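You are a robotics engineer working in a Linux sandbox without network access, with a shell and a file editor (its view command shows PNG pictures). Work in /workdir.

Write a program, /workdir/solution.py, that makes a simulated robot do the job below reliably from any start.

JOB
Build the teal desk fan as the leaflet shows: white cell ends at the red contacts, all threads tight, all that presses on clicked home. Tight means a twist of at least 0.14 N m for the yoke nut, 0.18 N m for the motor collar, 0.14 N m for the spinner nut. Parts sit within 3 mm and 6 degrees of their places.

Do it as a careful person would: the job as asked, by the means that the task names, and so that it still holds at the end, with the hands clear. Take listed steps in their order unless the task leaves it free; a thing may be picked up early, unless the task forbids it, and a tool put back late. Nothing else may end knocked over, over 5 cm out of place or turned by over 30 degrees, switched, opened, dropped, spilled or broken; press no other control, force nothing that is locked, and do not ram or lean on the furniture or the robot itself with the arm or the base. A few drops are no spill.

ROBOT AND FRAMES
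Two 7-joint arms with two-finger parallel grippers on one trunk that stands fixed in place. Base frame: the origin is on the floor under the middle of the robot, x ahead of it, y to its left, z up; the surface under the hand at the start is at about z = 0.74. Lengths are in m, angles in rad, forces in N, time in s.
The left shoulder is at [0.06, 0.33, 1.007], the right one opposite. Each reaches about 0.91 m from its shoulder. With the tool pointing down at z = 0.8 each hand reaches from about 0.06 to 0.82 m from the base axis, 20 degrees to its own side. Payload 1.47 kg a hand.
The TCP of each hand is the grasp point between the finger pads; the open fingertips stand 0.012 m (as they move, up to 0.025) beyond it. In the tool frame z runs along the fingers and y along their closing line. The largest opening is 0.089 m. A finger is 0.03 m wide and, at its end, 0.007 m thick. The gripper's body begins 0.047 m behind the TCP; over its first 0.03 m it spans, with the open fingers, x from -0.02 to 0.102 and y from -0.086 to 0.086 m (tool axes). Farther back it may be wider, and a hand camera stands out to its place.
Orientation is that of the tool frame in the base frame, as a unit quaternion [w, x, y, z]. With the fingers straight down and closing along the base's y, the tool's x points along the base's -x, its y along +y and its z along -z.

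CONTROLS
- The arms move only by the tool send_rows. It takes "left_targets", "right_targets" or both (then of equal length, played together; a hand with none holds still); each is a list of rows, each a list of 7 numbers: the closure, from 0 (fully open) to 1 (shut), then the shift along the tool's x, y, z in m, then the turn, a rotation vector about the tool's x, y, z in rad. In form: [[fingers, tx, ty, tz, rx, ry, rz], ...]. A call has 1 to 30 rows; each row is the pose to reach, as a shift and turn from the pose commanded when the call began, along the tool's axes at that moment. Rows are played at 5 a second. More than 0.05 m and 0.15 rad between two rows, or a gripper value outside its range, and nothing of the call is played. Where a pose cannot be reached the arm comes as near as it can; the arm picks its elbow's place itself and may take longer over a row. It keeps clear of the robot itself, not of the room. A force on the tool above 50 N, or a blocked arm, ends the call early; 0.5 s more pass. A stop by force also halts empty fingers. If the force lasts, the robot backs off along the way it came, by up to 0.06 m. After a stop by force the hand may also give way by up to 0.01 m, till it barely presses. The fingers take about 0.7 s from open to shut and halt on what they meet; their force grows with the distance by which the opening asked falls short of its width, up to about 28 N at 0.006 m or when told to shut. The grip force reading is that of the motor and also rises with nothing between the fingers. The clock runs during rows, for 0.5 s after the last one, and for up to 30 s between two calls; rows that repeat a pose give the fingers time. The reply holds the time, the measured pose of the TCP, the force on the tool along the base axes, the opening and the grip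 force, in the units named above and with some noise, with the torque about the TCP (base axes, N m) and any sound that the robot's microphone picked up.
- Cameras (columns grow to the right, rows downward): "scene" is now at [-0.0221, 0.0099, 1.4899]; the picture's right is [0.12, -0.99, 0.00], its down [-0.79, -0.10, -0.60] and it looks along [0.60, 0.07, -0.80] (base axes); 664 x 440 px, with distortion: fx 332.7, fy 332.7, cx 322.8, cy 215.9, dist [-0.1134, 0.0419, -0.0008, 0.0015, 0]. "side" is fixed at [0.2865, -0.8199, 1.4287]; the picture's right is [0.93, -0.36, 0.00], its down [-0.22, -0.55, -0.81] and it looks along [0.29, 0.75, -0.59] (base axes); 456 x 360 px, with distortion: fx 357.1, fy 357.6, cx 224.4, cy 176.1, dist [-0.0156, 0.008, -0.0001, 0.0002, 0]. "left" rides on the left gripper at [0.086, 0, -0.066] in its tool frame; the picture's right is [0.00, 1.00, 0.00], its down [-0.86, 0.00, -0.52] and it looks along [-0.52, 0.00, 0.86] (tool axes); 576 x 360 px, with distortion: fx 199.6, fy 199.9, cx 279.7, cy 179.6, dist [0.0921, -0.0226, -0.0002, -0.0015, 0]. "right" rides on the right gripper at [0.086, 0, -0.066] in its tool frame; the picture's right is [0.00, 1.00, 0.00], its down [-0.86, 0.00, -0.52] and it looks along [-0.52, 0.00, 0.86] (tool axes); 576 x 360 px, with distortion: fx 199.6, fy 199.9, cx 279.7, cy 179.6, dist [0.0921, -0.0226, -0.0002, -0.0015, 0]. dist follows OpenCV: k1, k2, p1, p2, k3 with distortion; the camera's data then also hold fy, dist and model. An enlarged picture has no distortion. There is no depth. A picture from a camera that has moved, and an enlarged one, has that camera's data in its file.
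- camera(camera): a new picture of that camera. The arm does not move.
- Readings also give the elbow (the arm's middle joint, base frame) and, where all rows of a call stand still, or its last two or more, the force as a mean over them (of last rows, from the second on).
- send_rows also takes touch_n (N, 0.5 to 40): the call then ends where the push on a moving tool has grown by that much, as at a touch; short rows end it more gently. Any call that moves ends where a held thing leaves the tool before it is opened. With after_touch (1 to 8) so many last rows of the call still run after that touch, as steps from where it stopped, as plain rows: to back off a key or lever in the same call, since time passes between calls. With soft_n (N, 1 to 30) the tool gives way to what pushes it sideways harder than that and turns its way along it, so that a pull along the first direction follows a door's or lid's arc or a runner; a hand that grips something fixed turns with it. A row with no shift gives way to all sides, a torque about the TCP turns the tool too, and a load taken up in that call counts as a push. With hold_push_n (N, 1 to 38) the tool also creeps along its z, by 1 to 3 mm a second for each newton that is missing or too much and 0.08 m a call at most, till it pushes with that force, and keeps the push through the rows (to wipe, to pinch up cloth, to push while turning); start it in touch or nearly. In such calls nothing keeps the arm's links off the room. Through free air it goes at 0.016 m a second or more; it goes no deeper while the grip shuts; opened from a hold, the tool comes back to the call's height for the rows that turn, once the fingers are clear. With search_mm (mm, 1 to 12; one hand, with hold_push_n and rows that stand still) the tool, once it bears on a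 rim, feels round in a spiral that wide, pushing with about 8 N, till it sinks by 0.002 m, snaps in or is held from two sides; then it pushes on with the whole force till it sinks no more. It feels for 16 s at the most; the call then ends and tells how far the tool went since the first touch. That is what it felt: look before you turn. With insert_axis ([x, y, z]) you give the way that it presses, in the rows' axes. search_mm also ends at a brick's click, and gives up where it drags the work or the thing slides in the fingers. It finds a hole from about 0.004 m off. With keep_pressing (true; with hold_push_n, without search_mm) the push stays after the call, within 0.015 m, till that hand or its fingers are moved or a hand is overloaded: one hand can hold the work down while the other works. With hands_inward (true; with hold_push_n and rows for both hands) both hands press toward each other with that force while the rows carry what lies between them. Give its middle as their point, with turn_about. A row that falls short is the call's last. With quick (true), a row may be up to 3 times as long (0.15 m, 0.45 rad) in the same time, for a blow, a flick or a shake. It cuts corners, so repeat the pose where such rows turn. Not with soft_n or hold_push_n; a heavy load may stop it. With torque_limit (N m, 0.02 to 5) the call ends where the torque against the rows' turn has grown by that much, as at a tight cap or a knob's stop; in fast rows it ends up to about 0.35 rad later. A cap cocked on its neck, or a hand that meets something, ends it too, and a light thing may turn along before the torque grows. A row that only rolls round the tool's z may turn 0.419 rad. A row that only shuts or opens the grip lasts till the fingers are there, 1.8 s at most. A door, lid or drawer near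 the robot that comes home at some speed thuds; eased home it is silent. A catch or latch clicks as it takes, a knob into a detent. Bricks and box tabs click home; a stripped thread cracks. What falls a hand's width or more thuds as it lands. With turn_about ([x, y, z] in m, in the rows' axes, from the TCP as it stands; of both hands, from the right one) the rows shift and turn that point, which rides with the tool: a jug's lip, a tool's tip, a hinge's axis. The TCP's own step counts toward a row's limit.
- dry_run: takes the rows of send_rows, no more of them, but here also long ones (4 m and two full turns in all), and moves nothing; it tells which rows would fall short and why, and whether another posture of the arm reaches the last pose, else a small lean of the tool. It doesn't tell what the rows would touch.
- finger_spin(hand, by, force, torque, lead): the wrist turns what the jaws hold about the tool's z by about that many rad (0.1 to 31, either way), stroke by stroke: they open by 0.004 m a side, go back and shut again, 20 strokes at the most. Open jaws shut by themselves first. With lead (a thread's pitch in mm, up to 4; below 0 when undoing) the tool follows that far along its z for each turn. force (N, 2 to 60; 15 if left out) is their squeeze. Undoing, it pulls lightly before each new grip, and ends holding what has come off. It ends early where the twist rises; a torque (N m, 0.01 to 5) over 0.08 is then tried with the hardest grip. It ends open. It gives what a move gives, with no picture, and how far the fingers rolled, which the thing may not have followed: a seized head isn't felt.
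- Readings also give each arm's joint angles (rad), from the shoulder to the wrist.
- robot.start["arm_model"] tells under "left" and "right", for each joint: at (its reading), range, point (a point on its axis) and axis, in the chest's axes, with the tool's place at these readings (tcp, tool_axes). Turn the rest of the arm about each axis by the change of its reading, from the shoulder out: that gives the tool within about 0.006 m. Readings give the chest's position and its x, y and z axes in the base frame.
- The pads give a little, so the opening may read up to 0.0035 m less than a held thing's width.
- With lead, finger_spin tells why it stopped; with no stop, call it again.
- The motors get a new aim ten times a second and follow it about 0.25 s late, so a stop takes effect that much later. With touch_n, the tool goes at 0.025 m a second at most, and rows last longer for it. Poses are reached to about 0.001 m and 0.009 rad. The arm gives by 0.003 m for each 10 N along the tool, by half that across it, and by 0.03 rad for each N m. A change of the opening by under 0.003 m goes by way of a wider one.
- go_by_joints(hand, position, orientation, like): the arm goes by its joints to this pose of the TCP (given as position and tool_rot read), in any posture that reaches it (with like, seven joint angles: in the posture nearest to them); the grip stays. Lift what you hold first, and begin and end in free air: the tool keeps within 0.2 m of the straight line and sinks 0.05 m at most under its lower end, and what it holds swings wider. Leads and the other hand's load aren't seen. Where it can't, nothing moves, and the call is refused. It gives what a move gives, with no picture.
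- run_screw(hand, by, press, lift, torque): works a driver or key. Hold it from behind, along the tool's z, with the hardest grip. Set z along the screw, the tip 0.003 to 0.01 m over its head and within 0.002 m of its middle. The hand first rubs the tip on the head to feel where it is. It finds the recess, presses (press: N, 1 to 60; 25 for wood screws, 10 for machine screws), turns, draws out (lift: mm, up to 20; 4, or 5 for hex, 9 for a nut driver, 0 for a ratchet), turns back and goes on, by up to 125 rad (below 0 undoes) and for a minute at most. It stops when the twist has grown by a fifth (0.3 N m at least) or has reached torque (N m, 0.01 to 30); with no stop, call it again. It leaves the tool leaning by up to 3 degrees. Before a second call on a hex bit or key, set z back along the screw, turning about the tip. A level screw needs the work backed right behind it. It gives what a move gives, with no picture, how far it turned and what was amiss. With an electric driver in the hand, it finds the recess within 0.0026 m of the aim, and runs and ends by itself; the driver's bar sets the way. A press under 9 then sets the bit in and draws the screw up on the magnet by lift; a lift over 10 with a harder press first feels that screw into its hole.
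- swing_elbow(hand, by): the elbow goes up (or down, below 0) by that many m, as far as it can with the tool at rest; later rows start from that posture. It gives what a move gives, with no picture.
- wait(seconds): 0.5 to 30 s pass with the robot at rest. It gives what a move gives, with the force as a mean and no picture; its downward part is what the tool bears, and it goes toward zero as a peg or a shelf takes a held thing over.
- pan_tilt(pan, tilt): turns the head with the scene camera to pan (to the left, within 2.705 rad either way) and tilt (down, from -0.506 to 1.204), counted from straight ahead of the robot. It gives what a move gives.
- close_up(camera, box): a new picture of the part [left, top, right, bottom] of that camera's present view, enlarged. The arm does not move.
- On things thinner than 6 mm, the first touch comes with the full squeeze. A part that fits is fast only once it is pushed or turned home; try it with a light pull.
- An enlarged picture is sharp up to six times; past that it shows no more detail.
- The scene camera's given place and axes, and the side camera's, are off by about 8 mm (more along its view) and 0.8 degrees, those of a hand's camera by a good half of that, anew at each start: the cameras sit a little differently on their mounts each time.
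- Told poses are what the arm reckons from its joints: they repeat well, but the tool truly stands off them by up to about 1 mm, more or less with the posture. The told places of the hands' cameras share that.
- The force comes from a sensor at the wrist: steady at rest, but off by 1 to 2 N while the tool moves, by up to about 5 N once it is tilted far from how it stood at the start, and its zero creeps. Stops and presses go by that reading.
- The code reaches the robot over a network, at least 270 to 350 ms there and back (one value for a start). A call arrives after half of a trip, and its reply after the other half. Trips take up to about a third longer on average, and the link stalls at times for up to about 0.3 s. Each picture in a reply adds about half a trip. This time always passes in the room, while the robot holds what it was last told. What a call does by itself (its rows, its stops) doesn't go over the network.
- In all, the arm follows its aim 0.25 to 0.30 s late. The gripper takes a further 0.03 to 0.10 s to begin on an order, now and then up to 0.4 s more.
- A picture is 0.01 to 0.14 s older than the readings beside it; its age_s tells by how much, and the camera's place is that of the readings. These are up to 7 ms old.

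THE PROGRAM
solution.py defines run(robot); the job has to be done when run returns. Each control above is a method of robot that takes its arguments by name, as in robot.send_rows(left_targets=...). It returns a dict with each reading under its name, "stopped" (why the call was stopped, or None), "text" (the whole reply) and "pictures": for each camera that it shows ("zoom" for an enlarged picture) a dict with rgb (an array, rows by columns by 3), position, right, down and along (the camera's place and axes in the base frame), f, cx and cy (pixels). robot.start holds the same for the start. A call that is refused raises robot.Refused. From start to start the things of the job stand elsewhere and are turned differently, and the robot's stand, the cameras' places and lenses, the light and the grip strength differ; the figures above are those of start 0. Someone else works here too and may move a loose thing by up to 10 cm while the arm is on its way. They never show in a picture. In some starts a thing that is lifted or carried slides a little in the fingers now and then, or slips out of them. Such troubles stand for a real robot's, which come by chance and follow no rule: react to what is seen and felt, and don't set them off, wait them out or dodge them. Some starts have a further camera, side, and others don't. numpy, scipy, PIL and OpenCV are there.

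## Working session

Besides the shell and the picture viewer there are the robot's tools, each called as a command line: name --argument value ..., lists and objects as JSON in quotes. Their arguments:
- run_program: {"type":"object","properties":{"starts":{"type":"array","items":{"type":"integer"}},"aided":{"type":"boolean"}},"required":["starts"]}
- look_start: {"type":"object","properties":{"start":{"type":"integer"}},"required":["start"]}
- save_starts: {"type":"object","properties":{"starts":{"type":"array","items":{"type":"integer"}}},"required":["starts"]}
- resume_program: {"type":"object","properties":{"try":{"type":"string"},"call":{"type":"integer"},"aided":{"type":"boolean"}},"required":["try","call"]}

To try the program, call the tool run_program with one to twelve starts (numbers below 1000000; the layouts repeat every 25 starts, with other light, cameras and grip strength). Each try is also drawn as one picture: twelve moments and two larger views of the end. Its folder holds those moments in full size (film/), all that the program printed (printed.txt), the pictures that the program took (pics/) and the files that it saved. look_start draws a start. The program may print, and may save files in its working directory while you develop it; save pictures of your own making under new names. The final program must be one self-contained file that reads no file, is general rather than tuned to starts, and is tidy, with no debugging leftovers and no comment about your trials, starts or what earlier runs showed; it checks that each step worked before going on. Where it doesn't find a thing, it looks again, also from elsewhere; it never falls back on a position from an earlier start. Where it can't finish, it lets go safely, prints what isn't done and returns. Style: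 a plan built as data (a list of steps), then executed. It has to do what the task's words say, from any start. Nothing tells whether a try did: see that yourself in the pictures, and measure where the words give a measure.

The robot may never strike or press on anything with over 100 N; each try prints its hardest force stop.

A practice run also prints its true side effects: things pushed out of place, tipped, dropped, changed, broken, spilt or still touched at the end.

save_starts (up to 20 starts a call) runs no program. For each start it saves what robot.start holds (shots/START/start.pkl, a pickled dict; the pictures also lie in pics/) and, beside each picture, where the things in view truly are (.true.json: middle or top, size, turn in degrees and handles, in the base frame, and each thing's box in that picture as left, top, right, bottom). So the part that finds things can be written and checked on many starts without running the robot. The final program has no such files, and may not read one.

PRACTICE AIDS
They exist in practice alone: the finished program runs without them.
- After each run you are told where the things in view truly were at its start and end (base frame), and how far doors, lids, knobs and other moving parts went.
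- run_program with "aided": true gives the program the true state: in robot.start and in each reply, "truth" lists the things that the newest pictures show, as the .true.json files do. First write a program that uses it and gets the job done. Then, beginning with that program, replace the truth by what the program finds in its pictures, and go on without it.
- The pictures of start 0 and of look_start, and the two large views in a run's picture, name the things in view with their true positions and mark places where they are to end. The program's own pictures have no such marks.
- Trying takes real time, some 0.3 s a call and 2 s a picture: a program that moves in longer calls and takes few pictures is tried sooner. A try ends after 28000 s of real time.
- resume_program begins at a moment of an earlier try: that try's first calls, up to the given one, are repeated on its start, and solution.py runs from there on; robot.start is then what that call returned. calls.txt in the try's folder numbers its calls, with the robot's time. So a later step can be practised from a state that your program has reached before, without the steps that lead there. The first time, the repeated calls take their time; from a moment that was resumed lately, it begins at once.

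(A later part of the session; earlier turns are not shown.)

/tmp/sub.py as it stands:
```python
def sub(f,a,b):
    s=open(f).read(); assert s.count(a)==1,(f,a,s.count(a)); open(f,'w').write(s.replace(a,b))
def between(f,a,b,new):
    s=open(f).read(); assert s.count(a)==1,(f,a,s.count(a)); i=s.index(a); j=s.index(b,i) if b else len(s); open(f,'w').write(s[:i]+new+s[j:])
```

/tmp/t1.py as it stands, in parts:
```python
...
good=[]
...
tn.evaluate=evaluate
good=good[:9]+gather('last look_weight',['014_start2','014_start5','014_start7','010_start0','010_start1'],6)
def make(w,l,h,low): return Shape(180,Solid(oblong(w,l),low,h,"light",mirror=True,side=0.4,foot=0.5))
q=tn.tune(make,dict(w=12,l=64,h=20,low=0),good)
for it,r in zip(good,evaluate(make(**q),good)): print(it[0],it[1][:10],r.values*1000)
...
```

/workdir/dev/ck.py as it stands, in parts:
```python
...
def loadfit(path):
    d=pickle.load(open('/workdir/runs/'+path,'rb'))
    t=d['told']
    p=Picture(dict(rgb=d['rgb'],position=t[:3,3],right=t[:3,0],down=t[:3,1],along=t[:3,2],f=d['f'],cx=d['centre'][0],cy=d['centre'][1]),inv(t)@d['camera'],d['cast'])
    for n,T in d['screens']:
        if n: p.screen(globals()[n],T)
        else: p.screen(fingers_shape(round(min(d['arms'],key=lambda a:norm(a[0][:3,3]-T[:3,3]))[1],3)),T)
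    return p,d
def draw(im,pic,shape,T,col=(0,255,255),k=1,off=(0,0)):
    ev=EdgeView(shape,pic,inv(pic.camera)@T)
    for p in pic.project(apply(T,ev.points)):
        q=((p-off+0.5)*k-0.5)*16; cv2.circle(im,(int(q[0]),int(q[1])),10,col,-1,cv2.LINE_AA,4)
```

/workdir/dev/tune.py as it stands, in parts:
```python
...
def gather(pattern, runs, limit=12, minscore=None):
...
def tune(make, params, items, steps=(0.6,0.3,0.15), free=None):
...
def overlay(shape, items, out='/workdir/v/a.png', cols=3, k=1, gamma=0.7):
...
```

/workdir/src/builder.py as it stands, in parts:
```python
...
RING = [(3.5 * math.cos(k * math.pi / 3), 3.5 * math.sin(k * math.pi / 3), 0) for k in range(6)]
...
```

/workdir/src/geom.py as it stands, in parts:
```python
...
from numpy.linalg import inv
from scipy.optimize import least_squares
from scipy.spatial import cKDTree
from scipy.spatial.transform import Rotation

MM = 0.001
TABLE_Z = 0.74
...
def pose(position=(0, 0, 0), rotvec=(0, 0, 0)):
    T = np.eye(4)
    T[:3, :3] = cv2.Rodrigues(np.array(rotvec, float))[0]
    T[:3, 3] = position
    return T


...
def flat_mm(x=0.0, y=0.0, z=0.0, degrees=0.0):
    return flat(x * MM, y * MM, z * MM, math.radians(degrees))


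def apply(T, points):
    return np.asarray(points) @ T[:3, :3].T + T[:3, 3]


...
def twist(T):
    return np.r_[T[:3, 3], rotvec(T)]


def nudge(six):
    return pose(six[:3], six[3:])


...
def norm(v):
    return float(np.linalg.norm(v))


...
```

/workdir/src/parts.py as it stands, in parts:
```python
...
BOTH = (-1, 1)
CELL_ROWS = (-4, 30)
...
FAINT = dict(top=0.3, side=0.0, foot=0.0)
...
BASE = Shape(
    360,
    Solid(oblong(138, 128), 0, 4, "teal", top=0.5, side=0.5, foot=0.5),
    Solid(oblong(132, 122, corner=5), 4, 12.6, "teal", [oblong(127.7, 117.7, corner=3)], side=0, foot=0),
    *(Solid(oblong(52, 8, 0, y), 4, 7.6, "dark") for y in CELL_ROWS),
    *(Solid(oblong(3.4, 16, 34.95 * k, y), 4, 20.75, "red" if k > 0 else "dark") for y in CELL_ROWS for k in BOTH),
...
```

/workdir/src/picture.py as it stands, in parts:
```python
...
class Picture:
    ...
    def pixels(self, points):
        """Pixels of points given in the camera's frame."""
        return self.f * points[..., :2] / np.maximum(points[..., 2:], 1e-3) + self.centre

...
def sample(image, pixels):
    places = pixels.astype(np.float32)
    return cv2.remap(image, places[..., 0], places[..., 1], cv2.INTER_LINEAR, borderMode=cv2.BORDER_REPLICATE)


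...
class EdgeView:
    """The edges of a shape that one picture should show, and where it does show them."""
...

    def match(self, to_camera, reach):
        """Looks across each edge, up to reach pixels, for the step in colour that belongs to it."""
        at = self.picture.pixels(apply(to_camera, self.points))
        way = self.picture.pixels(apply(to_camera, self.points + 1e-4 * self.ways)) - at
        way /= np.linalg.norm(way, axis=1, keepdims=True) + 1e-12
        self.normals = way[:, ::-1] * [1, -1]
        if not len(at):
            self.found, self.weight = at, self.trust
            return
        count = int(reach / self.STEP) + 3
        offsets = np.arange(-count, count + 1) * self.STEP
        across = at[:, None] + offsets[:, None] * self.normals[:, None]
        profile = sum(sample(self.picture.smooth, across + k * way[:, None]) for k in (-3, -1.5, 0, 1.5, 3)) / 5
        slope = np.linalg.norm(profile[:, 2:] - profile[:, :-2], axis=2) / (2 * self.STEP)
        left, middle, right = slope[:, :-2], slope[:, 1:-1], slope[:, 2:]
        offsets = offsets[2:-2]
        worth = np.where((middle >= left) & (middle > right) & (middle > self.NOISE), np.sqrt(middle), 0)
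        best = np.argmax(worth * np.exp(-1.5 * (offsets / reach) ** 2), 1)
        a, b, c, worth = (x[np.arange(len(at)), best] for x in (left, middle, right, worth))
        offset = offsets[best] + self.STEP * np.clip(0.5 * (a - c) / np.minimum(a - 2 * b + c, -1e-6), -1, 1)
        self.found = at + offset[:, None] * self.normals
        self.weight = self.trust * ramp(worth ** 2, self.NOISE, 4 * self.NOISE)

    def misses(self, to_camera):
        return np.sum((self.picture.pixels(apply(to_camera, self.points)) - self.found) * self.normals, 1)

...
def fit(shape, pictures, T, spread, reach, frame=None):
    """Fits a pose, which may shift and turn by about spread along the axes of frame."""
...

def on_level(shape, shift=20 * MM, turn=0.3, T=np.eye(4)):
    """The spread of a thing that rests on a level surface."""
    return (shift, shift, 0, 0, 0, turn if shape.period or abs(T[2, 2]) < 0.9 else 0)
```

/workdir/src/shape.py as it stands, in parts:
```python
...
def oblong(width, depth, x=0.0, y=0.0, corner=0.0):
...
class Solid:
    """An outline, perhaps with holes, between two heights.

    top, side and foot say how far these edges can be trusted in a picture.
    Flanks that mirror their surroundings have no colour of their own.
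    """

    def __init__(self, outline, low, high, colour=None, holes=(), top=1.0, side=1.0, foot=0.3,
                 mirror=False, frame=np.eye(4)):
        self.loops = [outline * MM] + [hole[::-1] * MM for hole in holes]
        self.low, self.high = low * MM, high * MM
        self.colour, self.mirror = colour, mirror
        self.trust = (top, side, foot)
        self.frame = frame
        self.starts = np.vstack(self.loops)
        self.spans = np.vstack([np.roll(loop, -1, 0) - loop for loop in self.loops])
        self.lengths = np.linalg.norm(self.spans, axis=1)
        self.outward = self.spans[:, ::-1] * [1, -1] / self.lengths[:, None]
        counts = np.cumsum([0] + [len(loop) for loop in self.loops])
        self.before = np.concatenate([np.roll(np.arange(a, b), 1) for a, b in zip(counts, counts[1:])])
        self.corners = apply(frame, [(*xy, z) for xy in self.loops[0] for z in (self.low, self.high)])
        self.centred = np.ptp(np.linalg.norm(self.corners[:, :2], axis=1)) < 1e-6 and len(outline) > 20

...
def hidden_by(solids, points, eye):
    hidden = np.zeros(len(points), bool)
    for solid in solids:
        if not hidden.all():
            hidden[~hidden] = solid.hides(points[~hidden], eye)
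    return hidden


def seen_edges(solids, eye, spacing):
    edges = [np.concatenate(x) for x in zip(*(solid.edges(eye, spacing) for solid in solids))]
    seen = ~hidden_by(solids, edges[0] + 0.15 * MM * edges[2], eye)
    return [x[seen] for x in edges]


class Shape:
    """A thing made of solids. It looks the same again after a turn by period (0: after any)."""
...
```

View /workdir/v/a.png

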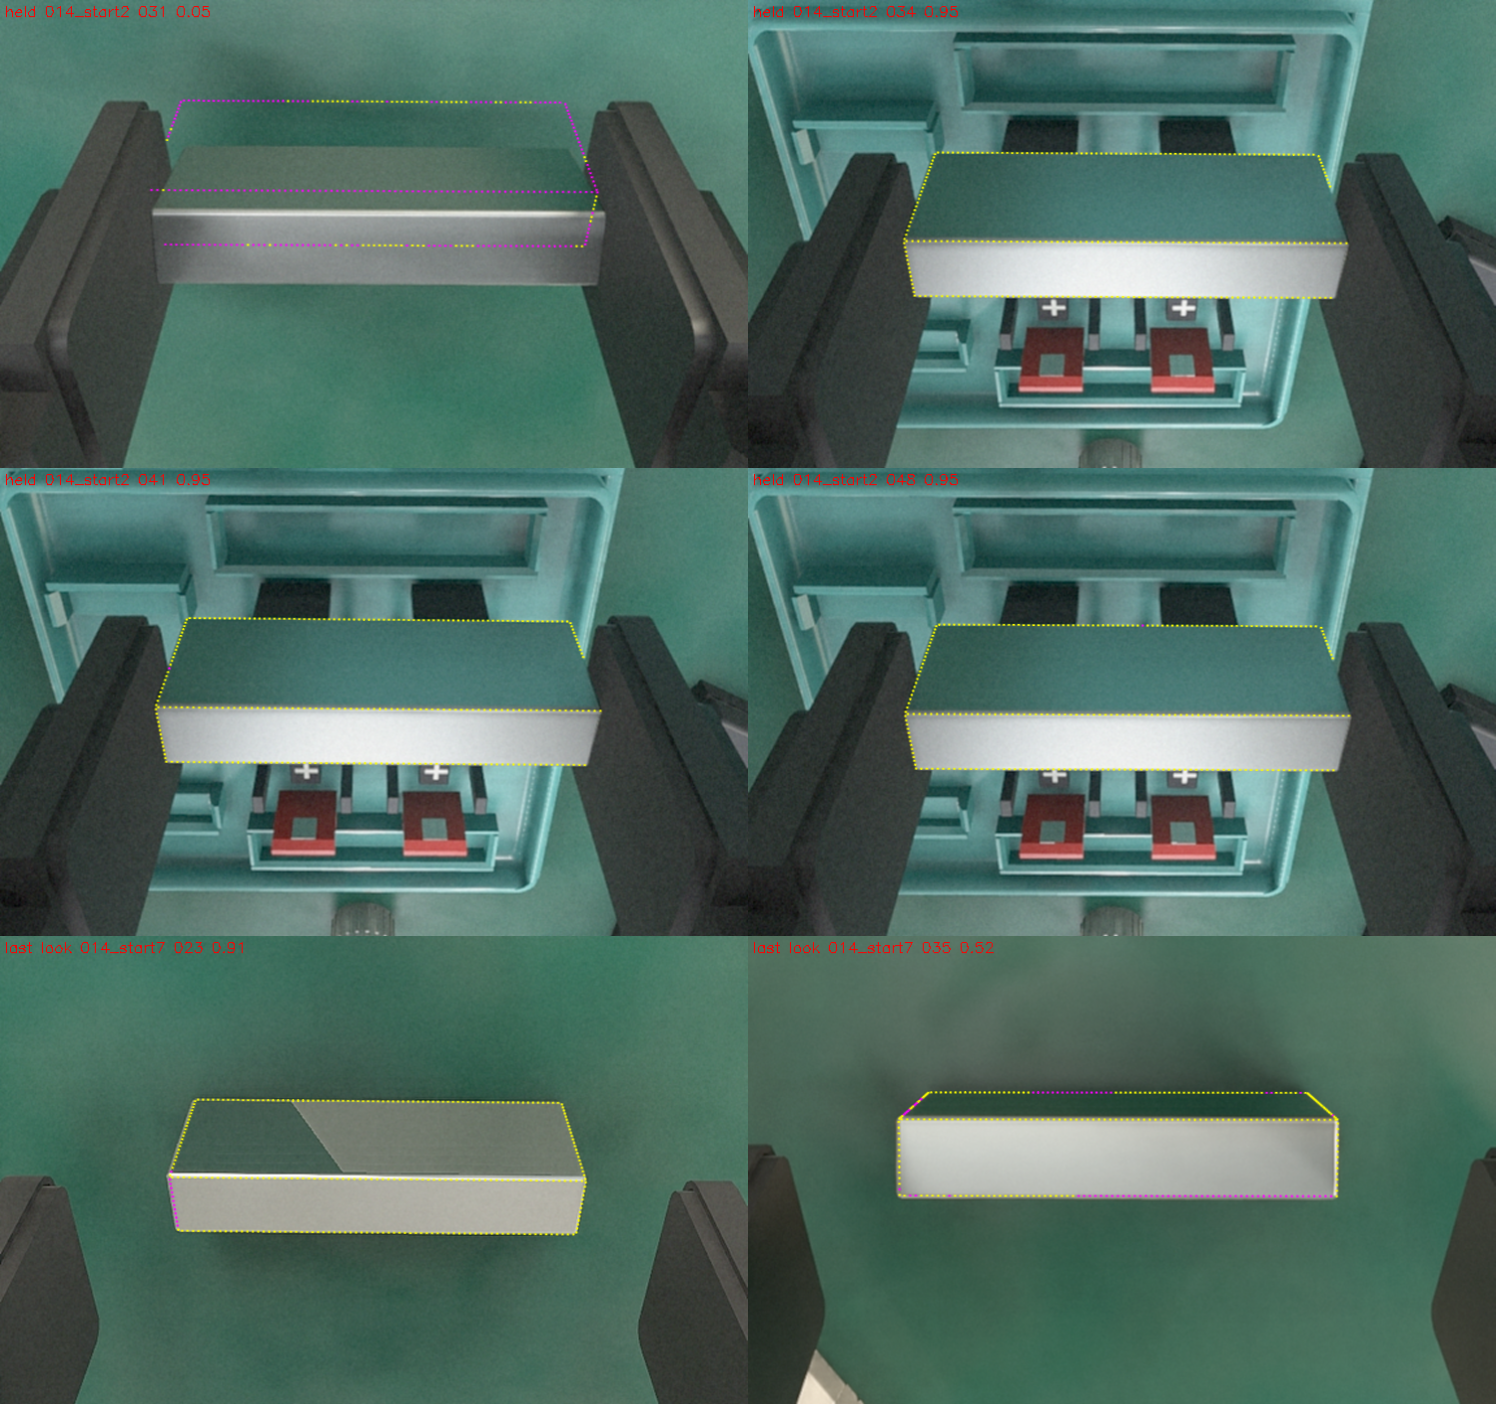

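```bash
cd /workdir/src; cat ../dev/sub.py; PYTHONPATH=../dev python - <<'EOF'
from sub import *
sub('shape.py','''    top, side and foot say how far these edges can be trusted in a picture.
    Flanks''','''    top, side and foot say how far these edges can be trusted in a picture; fillet is their radius.
    Flanks''')
sub('shape.py','''                 mirror=False, frame=np.eye(4)):''','''                 fillet=0.0, mirror=False, frame=np.eye(4)):''')
sub('shape.py','''        self.low, self.high = low * MM, high * MM
''','''        self.low, self.high, self.fillet = low * MM, high * MM, fillet * MM
''')
sub('shape.py','''    edges = [np.concatenate(x) for x in zip(*(solid.edges(eye, spacing) for solid in solids))]
    seen = ~hidden_by(solids, edges[0] + 0.15 * MM * edges[2], eye)
    return [x[seen] for x in edges]
''','''    """The edges that an eye sees, each moved to where its fillet shows it."""
    edges = [solid.edges(eye, spacing) for solid in solids]
    fillets = np.concatenate([np.full(len(edge[0]), solid.fillet) for solid, edge in zip(solids, edges)])
    points, ways, out, trust = (np.concatenate(x) for x in zip(*edges))
    seen = ~hidden_by(solids, points + 0.15 * MM * out, eye)
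    aside = np.cross(ways, eye - points)
    aside /= np.linalg.norm(aside, axis=1, keepdims=True) + 1e-12
    lean = np.sum(aside * out, 1, keepdims=True)
    shown = np.where(np.abs(lean) > 1, aside * np.sign(lean), out / math.sqrt(2))
    points = points + (shown - out) * (fillets * (np.linalg.norm(out, axis=1) < 1.5))[:, None]
    return [x[seen] for x in (points, ways, out, trust)]
''')
EOF
cd ../dev; python - <<'EOF'
s=open('/tmp/t1.py').read()
s=s.replace("good=good[:9]+","good=good[1:14:2]+").replace("'010_start1'],6)","'010_start1'],10)")
s=s.replace('def make(w,l,h,low): return Shape(180,Solid(oblong(w,l),low,h,"light",mirror=True,side=0.4,foot=0.5))','def make(w,l,h,r): return Shape(180,Solid(oblong(w,l),0,h,"light",mirror=True,side=0.4,foot=0.5,fillet=r))')
s=s.replace("dict(w=12,l=64,h=20,low=0),good)","dict(w=12,l=64,h=20,r=0.8),good,(0.3,0.15))")
open('/tmp/t1.py','w').write(s)
EOF
python /tmp/t1.py
```

```text
def sub(f,a,b):
    s=open(f).read(); assert s.count(a)==1,(f,a,s.count(a)); open(f,'w').write(s.replace(a,b))
def between(f,a,b,new):
    s=open(f).read(); assert s.count(a)==1,(f,a,s.count(a)); i=s.index(a); j=s.index(b,i) if b else len(s); open(f,'w').write(s[:i]+new+s[j:])
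17
start 0.797
0.3 0.845 {'w': 12.3, 'l': 64, 'h': 19.7, 'r': 0.8}
0.15 0.85 {'w': 12.3, 'l': 64.15, 'h': 19.7, 'r': 0.8}
[('held', 0.92), ('held', 0.92), ('held', 0.91), ('held', 0.95), ('held', 0.95), ('held', 0.01), ('held', 0.93), ('last', 0.89), ('last', 0.93), ('last', 0.92), ('last', 0.89), ('last', 0.9), ('last', 0.91), ('last', 0.93), ('last', 0.78), ('last', 0.8), ('last', 0.92)]
held 014_start2 [ -0.66  -0.72  -0.29   0.23 -14.17  -2.81]
held 014_start2 [ -1.12  -0.77  -0.19   0.09 -14.84  -0.96]
held 014_start2 [ -1.11  -0.74  -0.28   0.31 -13.98   0.41]
held 014_start5 [  0.19  -0.1    0.06  -0.09 -14.62  -3.75]
held 014_start7 [-1.53  0.23  0.33 -0.22  7.79 -1.55]
held 014_start7 [ 0.06  0.   -0.    0.06  0.01  1.49]
held 010_start0 [-0.79 -0.11 -0.09  0.03 -7.53 -1.78]
last look 014_start2 [-0.25  0.4   0.    0.    0.    0.05]
last look 014_start2 [-0.49 -0.    0.    0.    0.   -0.22]
last look 014_start2 [-0.54  0.22  0.    0.    0.   -0.05]
last look 014_start2 [-0.51  0.12  0.    0.    0.   -0.07]
last look 014_start2 [-0.49  0.05  0.    0.    0.   -1.05]
last look 014_start5 [-0.42 -0.27  0.    0.    0.    0.  ]
last look 014_start7 [-0.12  0.44  0.    0.    0.    0.24]
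last look 014_start7 [ 0.02 -0.08  0.    0.    0.   -0.27]
last look 014_start7 [-0.47 -0.25  0.    0.    0.   -0.37]
last look 010_start1 [-0.39 -0.36  0.    0.    0.   -0.04]
```

```bash
cd /workdir/dev; cat > /tmp/t2.py <<'EOF'
import sys; sys.path.insert(0,'/workdir/dev')
from tune import *
items=gather('last look_base',['014_start5','014_start6'],2)+gather('040_locate_base',['014_start5'])+gather('028_locate_base',['014_start5'])
ims=[cv2.resize((255*(it[2].rgb[...,::-1]/255)**1.0).astype(np.uint8),None,fx=1.5,fy=1.5,interpolation=cv2.INTER_CUBIC) for it in items]
ims=[cv2.resize(i,(864,540)) for i in ims]
cv2.imwrite('/workdir/v/a.png',np.vstack([np.hstack(ims[:2]),np.hstack(ims[2:])]))
EOF
python /tmp/t2.py
```

```text
(no output)
```

View /workdir/v/a.png

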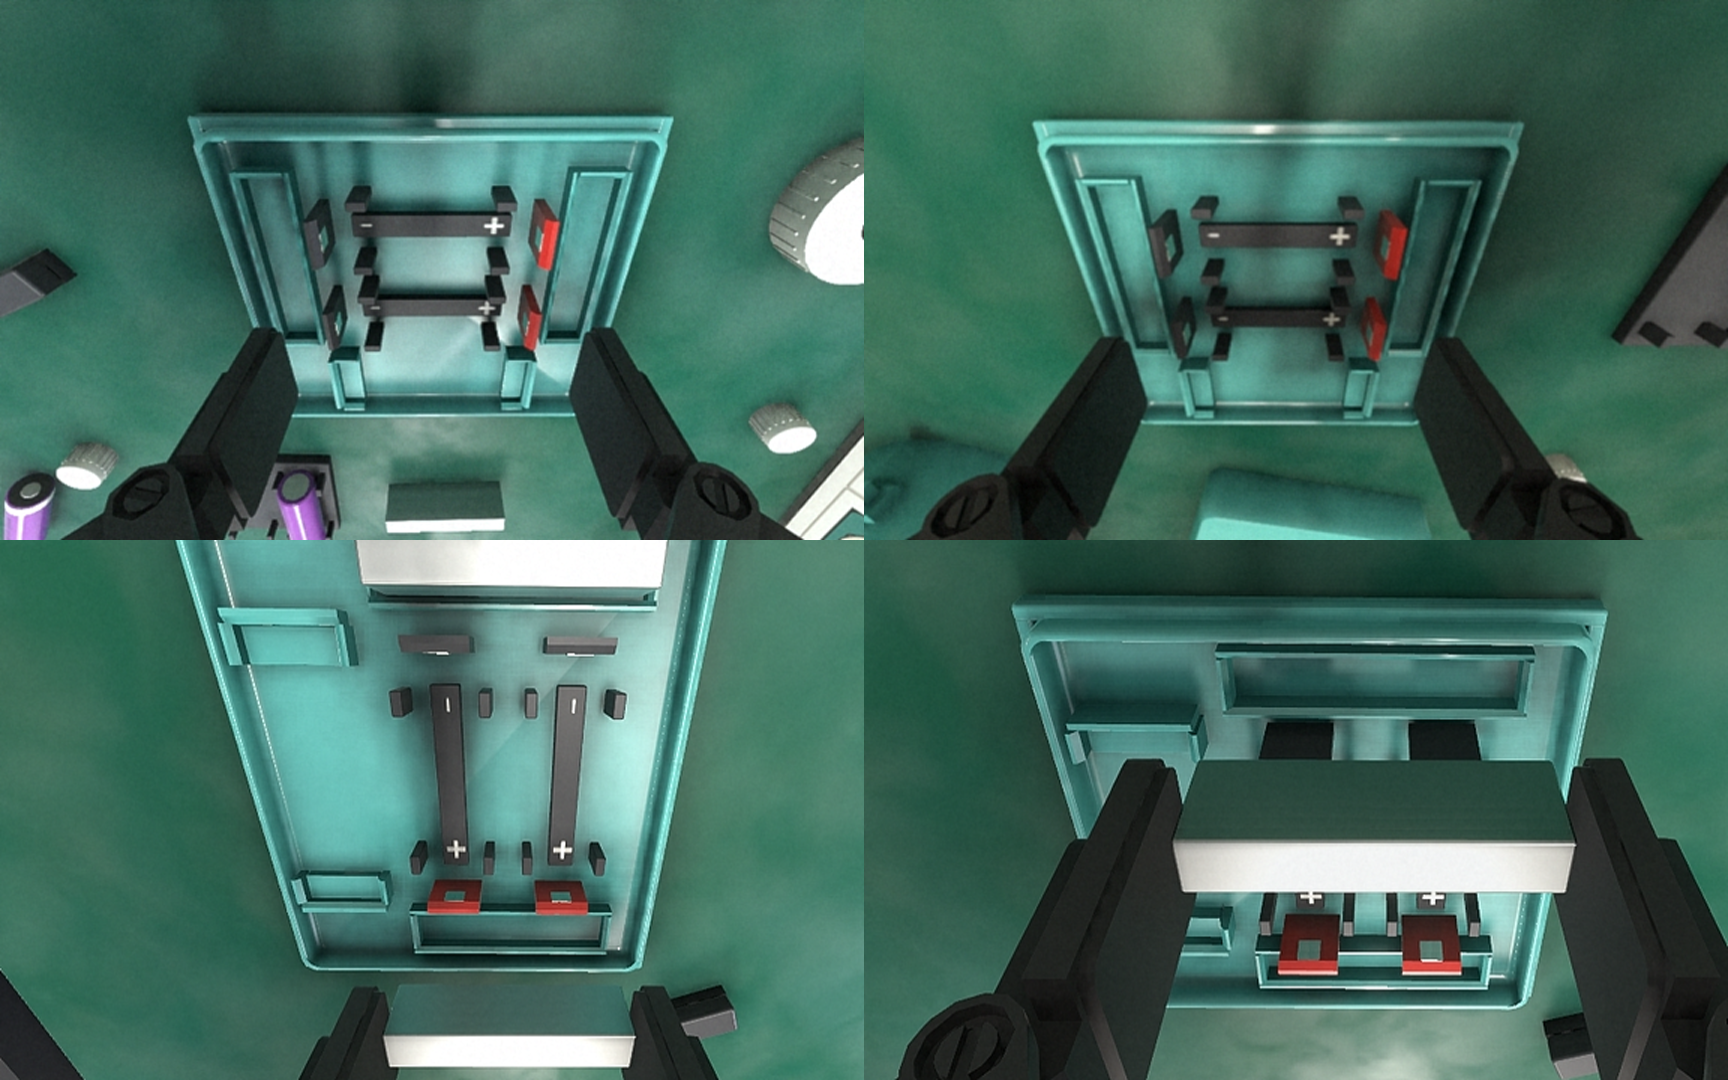

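```bash
cd /workdir/dev; cat > /tmp/t3.py <<'EOF'
import sys; sys.path.insert(0,'/workdir/dev')
from tune import *
R=['014_start2','014_start5','014_start6','014_start7']
items=gather('last look_base',R,2)+[it for it in gather('locate_base',R,14) if 'start5/fits/05' not in it[1] and 'start5/fits/06' not in it[1] and 'start5/fits/07' not in it[1]][:10]
def make(pw,pd,ph,rw,rd,rt,rh,bl,bw,bh,ct,cx,ch,cw,ow,ot,oy,oh,kx,kw,kl,kh,kiw,kil,gx,gw,gl,gh):
    return Shape(360,
    Solid(oblong(pw, pd), 0, ph, "teal", top=0.5, side=0.5, foot=0.5),
    Solid(oblong(rw, rd, corner=5), ph, rh, "teal", [oblong(rw-rt, rd-rt, corner=3)], side=0, foot=0),
    *(Solid(oblong(bl, bw, 0, y), 4, bh, "dark") for y in CELL_ROWS),
    *(Solid(oblong(ct, cw, cx * k, y), 4, ch, "red" if k > 0 else "dark") for y in CELL_ROWS for k in BOTH),
    *(Solid(oblong(ow, ot, 22 * i, y + oy * k), 4, oh, "dark") for y in CELL_ROWS for i in BOTH for k in BOTH),
    *(Solid(oblong(kw, kl, kx * k, 14), 4, kh, "teal", [oblong(kiw, kil, kx * k, 14)], **FAINT) for k in BOTH),
    *(Solid(oblong(gw, gl, gx * k, -42), 4, gh, "teal", **FAINT) for k in BOTH))
q=dict(pw=138,pd=128,ph=4,rw=132,rd=122,rt=4.3,rh=12.6,bl=52,bw=8,bh=7.6,ct=3.4,cx=34.95,ch=20.75,cw=16,ow=5.8,ot=2.8,oy=11.1,oh=17.2,kx=52,kw=17,kl=69.7,kh=10.5,kiw=14.5,kil=66.5,gx=40,gw=3.6,gl=28,gh=11.8)
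q=tune(make,q,items,(0.5,0.25))
overlay(make(**q),items[1:7],cols=2,k=1.5)
EOF
time python /tmp/t3.py
```

```text
start 0.713
0.5 0.787 {'pw': 137.0, 'pd': 127.5, 'ph': 4.5, 'rw': 132.5, 'rd': 122.5, 'rt': 4.3, 'rh': 12.6, 'bl': 52, 'bw': 8, 'bh': 7.6, 'ct': 4.4, 'cx': 34.95, 'ch': 20.75, 'cw': 16, 'ow': 5.8, 'ot': 2.8, 'oy': 11.1, 'oh': 17.2, 'kx': 52, 'kw': 17.5, 'kl': 69.7, 'kh': 10.5, 'kiw': 15.5, 'kil': 67.5, 'gx': 40.5, 'gw': 3.6, 'gl': 28, 'gh': 11.8}
0.25 0.797 {'pw': 137.5, 'pd': 127.5, 'ph': 4.5, 'rw': 132.5, 'rd': 122.5, 'rt': 4.05, 'rh': 12.6, 'bl': 52, 'bw': 8, 'bh': 7.6, 'ct': 4.4, 'cx': 34.95, 'ch': 20.75, 'cw': 16, 'ow': 5.8, 'ot': 2.8, 'oy': 11.1, 'oh': 17.2, 'kx': 52, 'kw': 17.5, 'kl': 69.7, 'kh': 10.5, 'kiw': 15.5, 'kil': 67.5, 'gx': 40.5, 'gw': 3.6, 'gl': 28, 'gh': 11.8}
[('last', 0.81), ('last', 0.78), ('loca', 0.82), ('loca', 0.81), ('loca', 0.81), ('loca', 0.82), ('loca', 0.81), ('loca', 0.8), ('loca', 0.77), ('loca', 0.78), ('loca', 0.74), ('loca', 0.82)]
real	1m28.633s
user	1m25.364s
sys	0m3.427s
```

```bash
cd /workdir/src; PYTHONPATH=../dev python - <<'EOF'
from sub import *
between('parts.py','BASE = Shape(','CELL = Shape(','''BASE = Shape(
    360,
    Solid(oblong(137.5, 127.5), 0, 4.5, "teal", top=0.3, side=0.7, foot=0.6),
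    Solid(oblong(132.5, 122.5, corner=5), 4.5, 12.6, "teal", [oblong(128.4, 118.4, corner=3)], top=0.5, side=0, foot=0),
    *(Solid(oblong(52, 8, 0, y), 4, 7.6, "dark") for y in CELL_ROWS),
    *(Solid(oblong(4.2, 16, 34.95 * k, y), 4, 20.75, "red" if k > 0 else "dark") for y in CELL_ROWS for k in BOTH),
    *(Solid(oblong(5.8, 2.8, 22 * i, y + 11.1 * k), 4, 17.2, "dark") for y in CELL_ROWS for i in BOTH for k in BOTH),
    *(Solid(oblong(17.5, 69.7, 52 * k, 14), 4, 10.5, "teal", [oblong(15.5, 67.5, 52 * k, 14)], **FAINT) for k in BOTH),
    *(Solid(oblong(3.6, 28, 40.5 * k, -42), 4, 11.8, "teal", **FAINT) for k in BOTH))

WEIGHT = Shape(180, Solid(oblong(12.1, 64), 0, 19.9, "light", mirror=True, side=0.4, foot=0.3, fillet=0.8))

''')
EOF
cd ../dev; cat > /tmp/t4.py <<'EOF'
import sys; sys.path.insert(0,'/workdir/dev')
from tune import *
R=['014_start5','014_start6','014_start7']
for kind,f,p,d in gather('locate_base',R,100):
    res=[]
    for x,y,t in [(0,0,0)]+RING:
        r=fit(BASE,[p],d['pose']@flat_mm(x,y,0,t),on_level(BASE,2*MM,0.02),2.5*MM)
        v=twist(inv(d['pose'])@r.pose)*1000
        if all(norm(v[:2]-o[1][:2])>0.7 for o in res): res.append((r.agreement,v))
    res.sort(key=lambda r:-r[0])
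    if len(p.screens)>5 or abs(res[0][1][:2]).max()>0.6: print(f[:10],f[-7:-4],len(p.screens),[(round(a,2),*np.round(v[:2],1)) for a,v in res[:3]])
EOF
time python /tmp/t4.py | sed 's/np.float64//g'
```

```text
014_start5 058 6 [(0.65, (-0.0), (-0.1)), (0.46, (1.8), (2.5)), (0.45, (-1.9), (2.6))]
014_start5 063 7 [(0.54, (-1.1), (2.6)), (0.53, (-0.6), (0.1)), (0.5, (1.5), (2.6))]
014_start5 065 7 [(0.53, (-0.3), (0.1)), (0.51, (1.7), (2.6)), (0.47, (-1.6), (2.6))]
014_start5 070 7 [(0.65, (-0.9), (-0.1)), (0.53, (-1.0), (-2.6)), (0.52, (-3.1), (0.0))]
014_start6 063 6 [(0.8, (0.1), (-0.0)), (0.5, (2.0), (-2.7)), (0.49, (-1.9), (-2.7))]
014_start6 068 7 [(0.69, (-0.2), (-0.0)), (0.51, (-2.6), (0.1)), (0.46, (2.1), (-2.8))]
014_start7 059 6 [(0.69, (0.3), (-0.3)), (0.5, (0.6), (2.7)), (0.46, (2.6), (-0.1))]
014_start7 065 7 [(0.63, (0.3), (-0.2)), (0.51, (3.1), (-0.2)), (0.47, (-3.8), (-0.0))]
real	0m11.274s
user	0m10.862s
sys	0m0.580s
```

```bash
cd /workdir/dev; cat > /tmp/t5.py <<'EOF'
import sys; sys.path.insert(0,'/workdir/dev')
from tune import *
for kind,f,p,d in gather('locate_base',['014_start5'],100):
    res=[]
    for x,y,t in [(0,0,0)]+RING:
      for z in (-3,0,3):
        r=fit(BASE,[p],d['pose']@flat_mm(x,y,z,t),(2*MM,2*MM,2*MM,0.02,0.02,0.02),2.5*MM)
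        v=twist(inv(d['pose'])@r.pose)*1000
        res.append((r.agreement,v,r.pose))
    res.sort(key=lambda r:-r[0])
    arm=int(np.argmin([norm(a[0][:3,3]-d['pose'][:3,3]) for a in d['arms']]))
    print(f[:10],f[-7:-4],arm,round(res[0][0],2),res[0][1],res[0][2][:3,3]*1000)
EOF
time python /tmp/t5.py | sed 's/np.float64//g'; grep -v -e seen -e spot ../runs/014_start5/log.txt | sed -n '/STEP 3/,/STEP 6/p' | cut -c1-130 | grep -v press
```

```text
014_start5 028 1 0.8 [-0.19  0.03  0.09 -2.28 -1.11 -2.78] [379.77  44.63 740.09]
014_start5 030 1 0.8 [-0.43  0.1   0.38 -2.39 -1.75 -2.46] [379.81  44.57 740.38]
014_start5 035 1 0.81 [-0.76  0.04  0.32 -2.35 -1.9  -3.14] [379.88  45.22 740.32]
014_start5 040 1 0.79 [-0.22 -0.03  0.11  2.84 -2.25  1.38] [379.73  46.14 740.11]
014_start5 046 1 0.78 [-0.04 -0.06  0.22 -3.08  1.75  0.91] [379.31  45.67 740.22]
014_start5 053 1 0.78 [ 0.07  0.02 -0.28 -0.1  -2.12  1.82] [379.76  46.5  739.72]
014_start5 058 1 0.66 [-0.92  2.07 -2.65 -9.72  7.6   1.5 ] [379.41  45.95 737.35]
014_start5 063 0 0.63 [-1.31  2.58 -2.    1.36 47.88  2.51] [379.81  46.57 738.  ]
014_start5 065 0 0.62 [ 1.03  2.54 -2.39 -3.63  9.92  3.29] [379.92  44.42 737.61]
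014_start5 070 0 0.65 [ -0.26  -0.12  -2.36  -0.3  -36.4    7.73] [379.86  44.39 737.64]
[135 222s] === STEP 3 cell 
[139 227s] last look cell1 0.75 0.81 1.00 [-0.07 -0.21  0.    0.    0.   -0.51] #44
[141 232s] shut cell1 18.30 18.40 [-0.3  0.1 -0.2] None 
[145 238s] held cell1 0.78 [ 0.66  0.13 -0.64  0.   -3.29 -2.78] free 0.86 [ 1.04  0.16 -1.18 -0.01 -5.25 -4.93] #45
[146 238s] locate base 0.74 0.67 [ 0.29 -0.38  0.    0.    0.   -0.66] #46
[148 244s] lower [ 0.4  -0.09  6.94] [ 0.3  0.4 -1. ] [] stopped in row 9 (right hand): the force on the tool changed by as much a
[160 256s] locate cell1 0.73 0.86 [-1.62  0.12  0.    0.    0.    0.25] #47
[160 256s] after cell1 [-1.62 -3.88  7.6   0.    0.    0.25] ['snap'] 
[160 256s] CHECKPOINT 4 call 160 real 318 
[160 256s] === STEP 4 cell 
[164 264s] triangulate cell2 0.87 [ 541.31 -200.68  746.77] 0.00 #50
[167 268s] last look cell2 0.65 0.90 1.00 [ 0.02  0.43  0.    0.    0.   -0.52] #51
[169 272s] shut cell2 18.30 18.40 [-0.4  0.   0.3] None 
[172 275s] held cell2 0.86 [ 0.81  0.13 -0.1   0.01 -1.64 -0.18] free 0.87 [ 0.69  0.13  0.01 -0.01 -4.02 -0.35] #52
[173 275s] locate base 0.75 0.59 [-0.94  0.37  0.    0.    0.   -4.27] #53
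[175 282s] lower [0.09 0.74 7.57] [ 0.4  0.8 -0.9] [] stopped in row 8 (right hand): the force on the tool changed by as much as w
[188 296s] locate cell2 0.76 0.84 [ 1.42 -0.22  0.    0.    0.    1.98] #54
[188 296s] after cell2 [ 1.42 29.78  7.6   0.    0.    1.98] ['snap'] 
[188 296s] CHECKPOINT 5 call 188 real 359 
[188 296s] === STEP 5 dial board 
[192 301s] last look board 0.91 0.74 1.00 [-0.06 -0.28  0.    0.    0.    4.28] #56
[194 306s] shut board 50.00 49.70 [-0.6 -0.2 -0.1] None 
[198 311s] held board 0.73 [ 0.55  0.19 -0.35 -0.08 -0.71  1.37] free 0.77 [ 1.99  0.17 -1.13 -0.26 -3.26 -0.02] #57
[199 311s] locate base 0.64 0.63 [ 1.55 -2.4   0.    0.    0.   -0.26] #58
[201 317s] lower [-0.26 -0.3   4.15] [-0.1  0.1  0. ] [] stopped in row 6 (right hand): the force on the tool changed by as much a
[211 327s] NOT HOME -1.15 
[215 331s] locate board 0.53 0.94 [-0.19  3.37  0.    0.    0.   -0.57] #59
[215 331s] after board [   0.19  -45.37    8.      0.      0.   3141.02] [] 
[215 331s] CHECKPOINT 6 call 215 real 404 
[215 331s] === STEP 6 shell 
real	0m14.181s
user	0m13.680s
sys	0m0.672s
```

```bash
cd /workdir/runs/014_start5; ls; ls film pics | head -20; grep 'chest position' replies.txt | sort | uniq -c | sort -rn | head -5; sed -n '/STEP 4/,/STEP 6/p' log.txt | grep -e press -e lower | cut -c1-110; cat printed.txt | tail -20 | cut -c1-200
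```

```text
calls.txt
ck_0.pkl
ck_1.pkl
ck_10.pkl
ck_11.pkl
ck_12.pkl
ck_13.pkl
ck_2.pkl
ck_3.pkl
ck_4.pkl
ck_5.pkl
ck_6.pkl
ck_7.pkl
ck_8.pkl
ck_9.pkl
film
film.png
fits
log.txt
pics
printed.txt
replies.txt
solution.py
film:
00_0s.png
01_53s.png
02_93s.png
03_121s.png
04_152s.png
05_188s.png
06_262s.png
07_323s.png
08_401s.png
09_500s.png
10_691s.png
11_806s.png

pics:
000_left.json
000_left.png
000_right.json
000_right.png
000_scene.json
    313 chest position: [0.0, -0.0002, 1.0071]
     44 chest position: [-0.0001, -0.0002, 1.0071]
     12 chest position: [0.0001, -0.0002, 1.0071]
     12 chest position: [0.0, -0.0001, 1.0071]
      9 chest position: [-0.0001, -0.0003, 1.0071]
[175 282s] lower [0.09 0.74 7.57] [ 0.4  0.8 -0.9] [] stopped in row 8 (right hand): the force on the tool cha
[176 283s] press 6.86 [0.09 0.54 7.57] [ 0.   2.4 -0.5] [] 
[177 284s] press 6.15 [0.09 0.44 7.57] [-1.1  0.5  2.5] [] 
[178 285s] press 5.14 [0.19 0.44 7.27] [-1.6 -0.4  4.3] [] 
[179 286s] press 3.95 [0.19 0.24 6.87] [-1.8 -0.7  5.2] [] 
[180 287s] press 2.67 [0.29 0.34 6.67] [-2.1 -0.8  6.1] [] 
[181 288s] press 1.30 [0.39 0.44 4.87] [-1.3  0.7  5.3] [] 
[182 289s] press 0.01 [0.59 0.34 3.37] [-1.8 -0.6  5.2] [] 
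[183 290s] press -1.27 [0.49 0.24 2.67] [-0.7  0.8  5.1] [] 
[184 291s] press -2.54 [0.59 0.44 1.07] [-1.1 -1.1  6.5] ['snap'] 
[201 317s] lower [-0.26 -0.3   4.15] [-0.1  0.1  0. ] [] stopped in row 6 (right hand): the force on the tool 
[202 318s] press 3.44 [-0.16 -0.2   4.05] [-0.4 -0.7  2.3] [] 
[203 319s] press 2.51 [-0.16 -0.2   4.05] [-0.3 -0.2  2.5] [] 
[204 320s] press 1.56 [ 0.04 -0.1   3.95] [-0.6 -1.   4.5] [] 
[205 321s] press 0.41 [0.84 0.4  3.45] [ 0.  -1.1  5. ] [] 
[206 322s] press -0.79 [1.24 0.7  3.05] [ 0.1 -2.   7.2] [] 
[207 323s] press -2.21 [1.84 0.8  2.05] [ 0.3 -1.   7.5] [] 
[208 324s] press -3.66 [2.24 0.9  1.55] [ 1.  -1.1  8.3] [] 
[209 325s] press -5.19 [2.44 1.   1.25] [ 0.4 -2.1 10.5] [] 
[210 326s] press -6.94 [2.64 1.1  0.15] [-0.7 -3.4 13.2] [] 
[211 327s] press -8.96 [ 2.74  1.5  -1.15] [ 0.1 -3.5 14.2] [] 
weight: the weight2 does not go home
shell: the shell does not go home
clip: the clip2 cannot be reached
clip: the clip2 cannot be reached
clip: the clip2 cannot be reached
clip: the clip2 cannot be reached
clip: the clip2 cannot be reached
calls 503 real 1049 cpu 63
```

```bash
cd /workdir/dev; cat > /tmp/t6.py <<'EOF'
import sys; sys.path.insert(0,'/workdir/dev')
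from tune import *
ims=[]
p,d=loadfit('014_start5/fits/058.pkl')
T0=loadfit('014_start5/fits/053.pkl')[1]['pose']
im=cv2.resize(p.rgb[...,::-1].astype(np.uint8),None,fx=2,fy=2,interpolation=cv2.INTER_CUBIC); draw(im,p,BASE,T0,k=2); ims.append(im[:720,150:1050])
p,d=loadfit('014_start6/fits/063.pkl')
im=cv2.resize(p.rgb[...,::-1].astype(np.uint8),None,fx=2,fy=2,interpolation=cv2.INTER_CUBIC); draw(im,p,BASE,d['pose'],k=2); ims.append(im[:720,150:1050])
cv2.imwrite('/workdir/v/a.png',np.hstack([cv2.resize(i,(900,720)) for i in ims]))
EOF
python /tmp/t6.py
```

```text
(no output)
```

View /workdir/v/a.png

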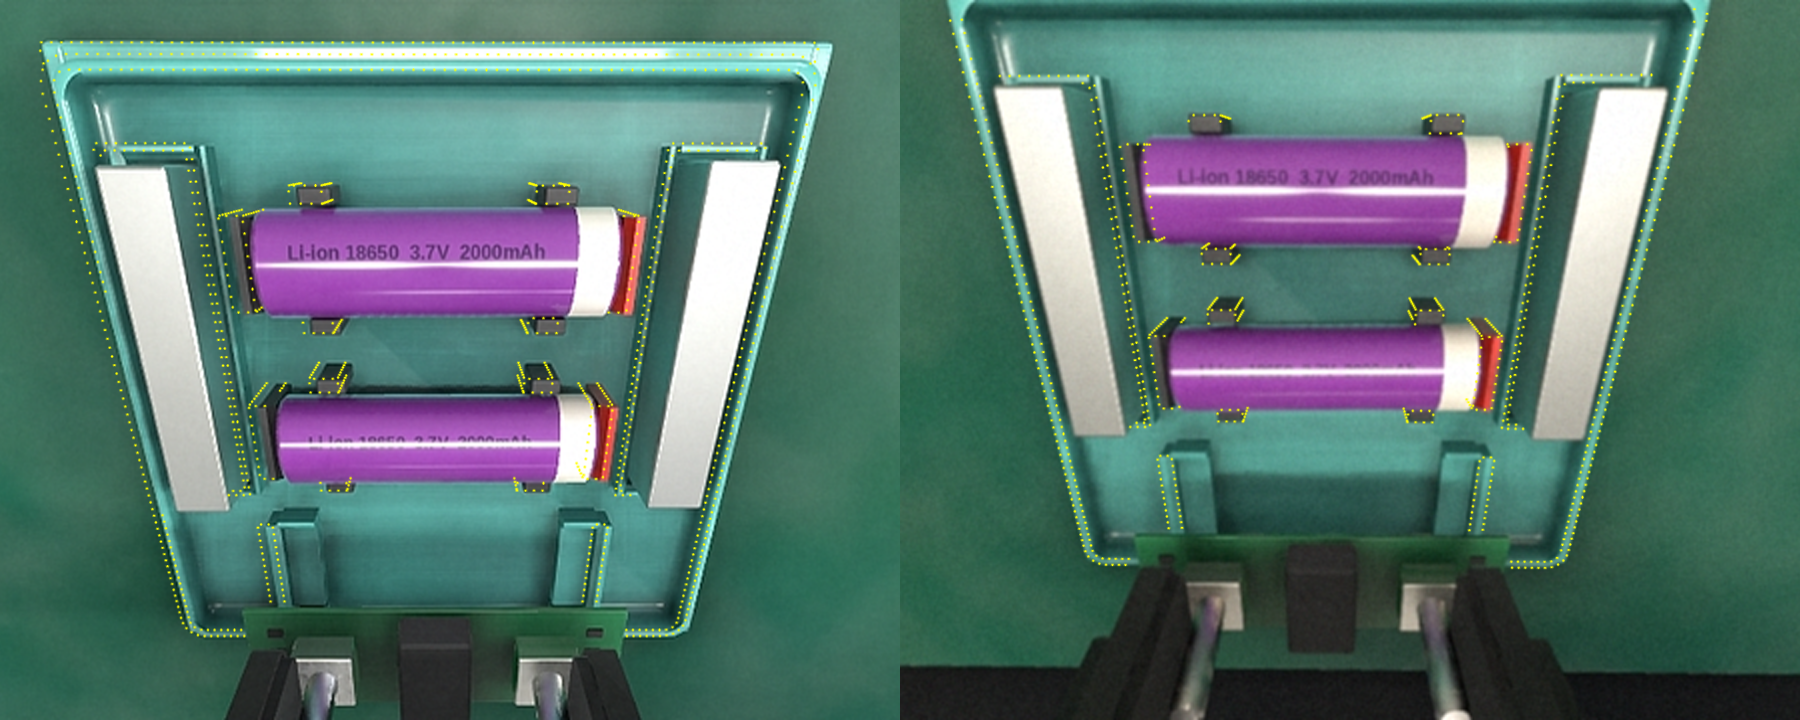

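```bash
cd /workdir/src; PYTHONPATH=../dev python - <<'EOF'
from sub import *
between('picture.py','    def match(self, to_camera, reach):','        left, middle, right = slope','''    def steepness(self, to_camera, count):
        """How fast the colour changes across each edge, at count steps to either side."""
        self.at = self.picture.pixels(apply(to_camera, self.points))
        way = self.picture.pixels(apply(to_camera, self.points + 1e-4 * self.ways)) - self.at
        way /= np.linalg.norm(way, axis=1, keepdims=True) + 1e-12
        self.normals, self.found = way[:, ::-1] * [1, -1], self.at
        if not len(way):
            return np.zeros((0, 2 * count + 1))
        across = self.at[:, None] + np.arange(-count - 1, count + 2)[:, None] * self.STEP * self.normals[:, None]
        profile = sum(sample(self.picture.smooth, across + k * way[:, None]) for k in (-3, -1.5, 0, 1.5, 3)) / 5
        return np.linalg.norm(profile[:, 2:] - profile[:, :-2], axis=2) / (2 * self.STEP)

    def match(self, to_camera, reach):
        """Looks across each edge, up to reach pixels, for the step in colour that belongs to it."""
        count = int(reach / self.STEP) + 1
        slope, offsets = self.steepness(to_camera, count + 1), np.arange(-count, count + 1) * self.STEP
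''')
sub('picture.py','''        offsets = offsets[2:-2]
''','')
sub('picture.py','x[np.arange(len(at)), best]','x[np.arange(len(best)), best]')
sub('picture.py','self.found = at + offset','self.found = self.at + offset')
sub('picture.py','''def on_level(''','''TRIALS = np.vstack([np.zeros(6), qmc.Halton(6, seed=0).random(4000) * 2 - 1])


def fit_widely(shape, picture, T, spread, frame=None):
    """Tries poses all over three times the spread, and fits the best of them."""
    frame = pose(apply(T, shape.middle)) if frame is None else frame
    rest, camera = inv(frame) @ T, inv(picture.camera) @ frame
    view = EdgeView(shape, picture, camera @ rest)
    sizes = np.array(spread) * (1, 1, 1, *[shape.radius] * 3)
    trials = 3 * TRIALS[:, np.argsort(np.argsort(-sizes))] * spread
    count = int(3 * norm(sizes) / view.grain / view.STEP) + 1
    steep = np.sqrt(np.minimum(view.steepness(camera @ rest, count), 12 * view.NOISE))
    steep = maximum_filter1d(steep, 1 + 2 * int(0.2 * MM / view.grain / view.STEP), axis=1)
    slopes = np.array([view.misses(camera @ nudge(1e-6 * step) @ rest) for step in np.eye(6)]) / 1e-6
    moves = trials @ slopes / view.STEP
    merits = steep[np.arange(len(steep)), np.clip(np.rint(moves).astype(int) + count, 0, 2 * count)] @ view.trust
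    best = fit(shape, [picture], T, spread, 1.5 * MM, frame)
    for _ in range(4):
        k = np.argmax(merits)
        other = fit(shape, [picture], frame @ nudge(trials[k]) @ rest, spread, MM, frame)
        best = other if other.agreement > best.agreement + 0.02 else best
        merits[np.linalg.norm((trials - trials[k]) * (1, 1, 1, *[shape.radius] * 3), axis=1) < 1.5 * MM] = 0
    best.values = twist(inv(frame) @ best.pose @ inv(rest))
    return best


def on_level(''')
sub('geom.py','from scipy.optimize','from scipy.ndimage import maximum_filter1d\nfrom scipy.optimize')
sub('geom.py','import Rotation\n','import Rotation\nfrom scipy.stats import qmc\n')
EOF
cd ../dev; cat > /tmp/t4.py <<'EOF'
import sys; sys.path.insert(0,'/workdir/dev')
from tune import *
import time
R=['014_start5','014_start6','014_start7']
rng=np.random.default_rng(0)
t=time.time();n=0
for kind,f,p,d in gather('locate_base',R,100):
    res=[]
    for k in range(6):
        x,y,a=rng.uniform(-1,1,3)*(3,3,2)*(k>0)
        r=fit_widely(BASE,p,d['pose']@flat_mm(x,y,0,a),on_level(BASE,2*MM,0.02)); n+=1
        v=twist(inv(d['pose'])@r.pose)*1000
        if all(norm(v[:2]-o[1][:2])>0.5 for o in res): res.append((r.agreement,v))
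    res.sort(key=lambda r:-r[0])
    if len(res)>1 or abs(res[0][1][:2]).max()>0.6: print(f[:10],f[-7:-4],len(p.screens),[(round(a,2),*np.round(v[:2],1)) for a,v in res[:3]])
print((time.time()-t)/n)
EOF
time python /tmp/t4.py | sed 's/np.float64//g'
```

```text
014_start5 058 6 [(0.77, (-0.0), (1.9))]
014_start5 063 7 [(0.65, (-0.6), (2.4))]
014_start5 065 7 [(0.68, (-0.4), (2.3))]
014_start5 070 7 [(0.64, (-1.0), (-0.1))]
014_start7 054 5 [(0.64, (0.5), (0.0)), (0.62, (-0.1), (0.0))]
0.3414085064178858
real	0m54.133s
user	1m15.065s
sys	0m1.991s
```

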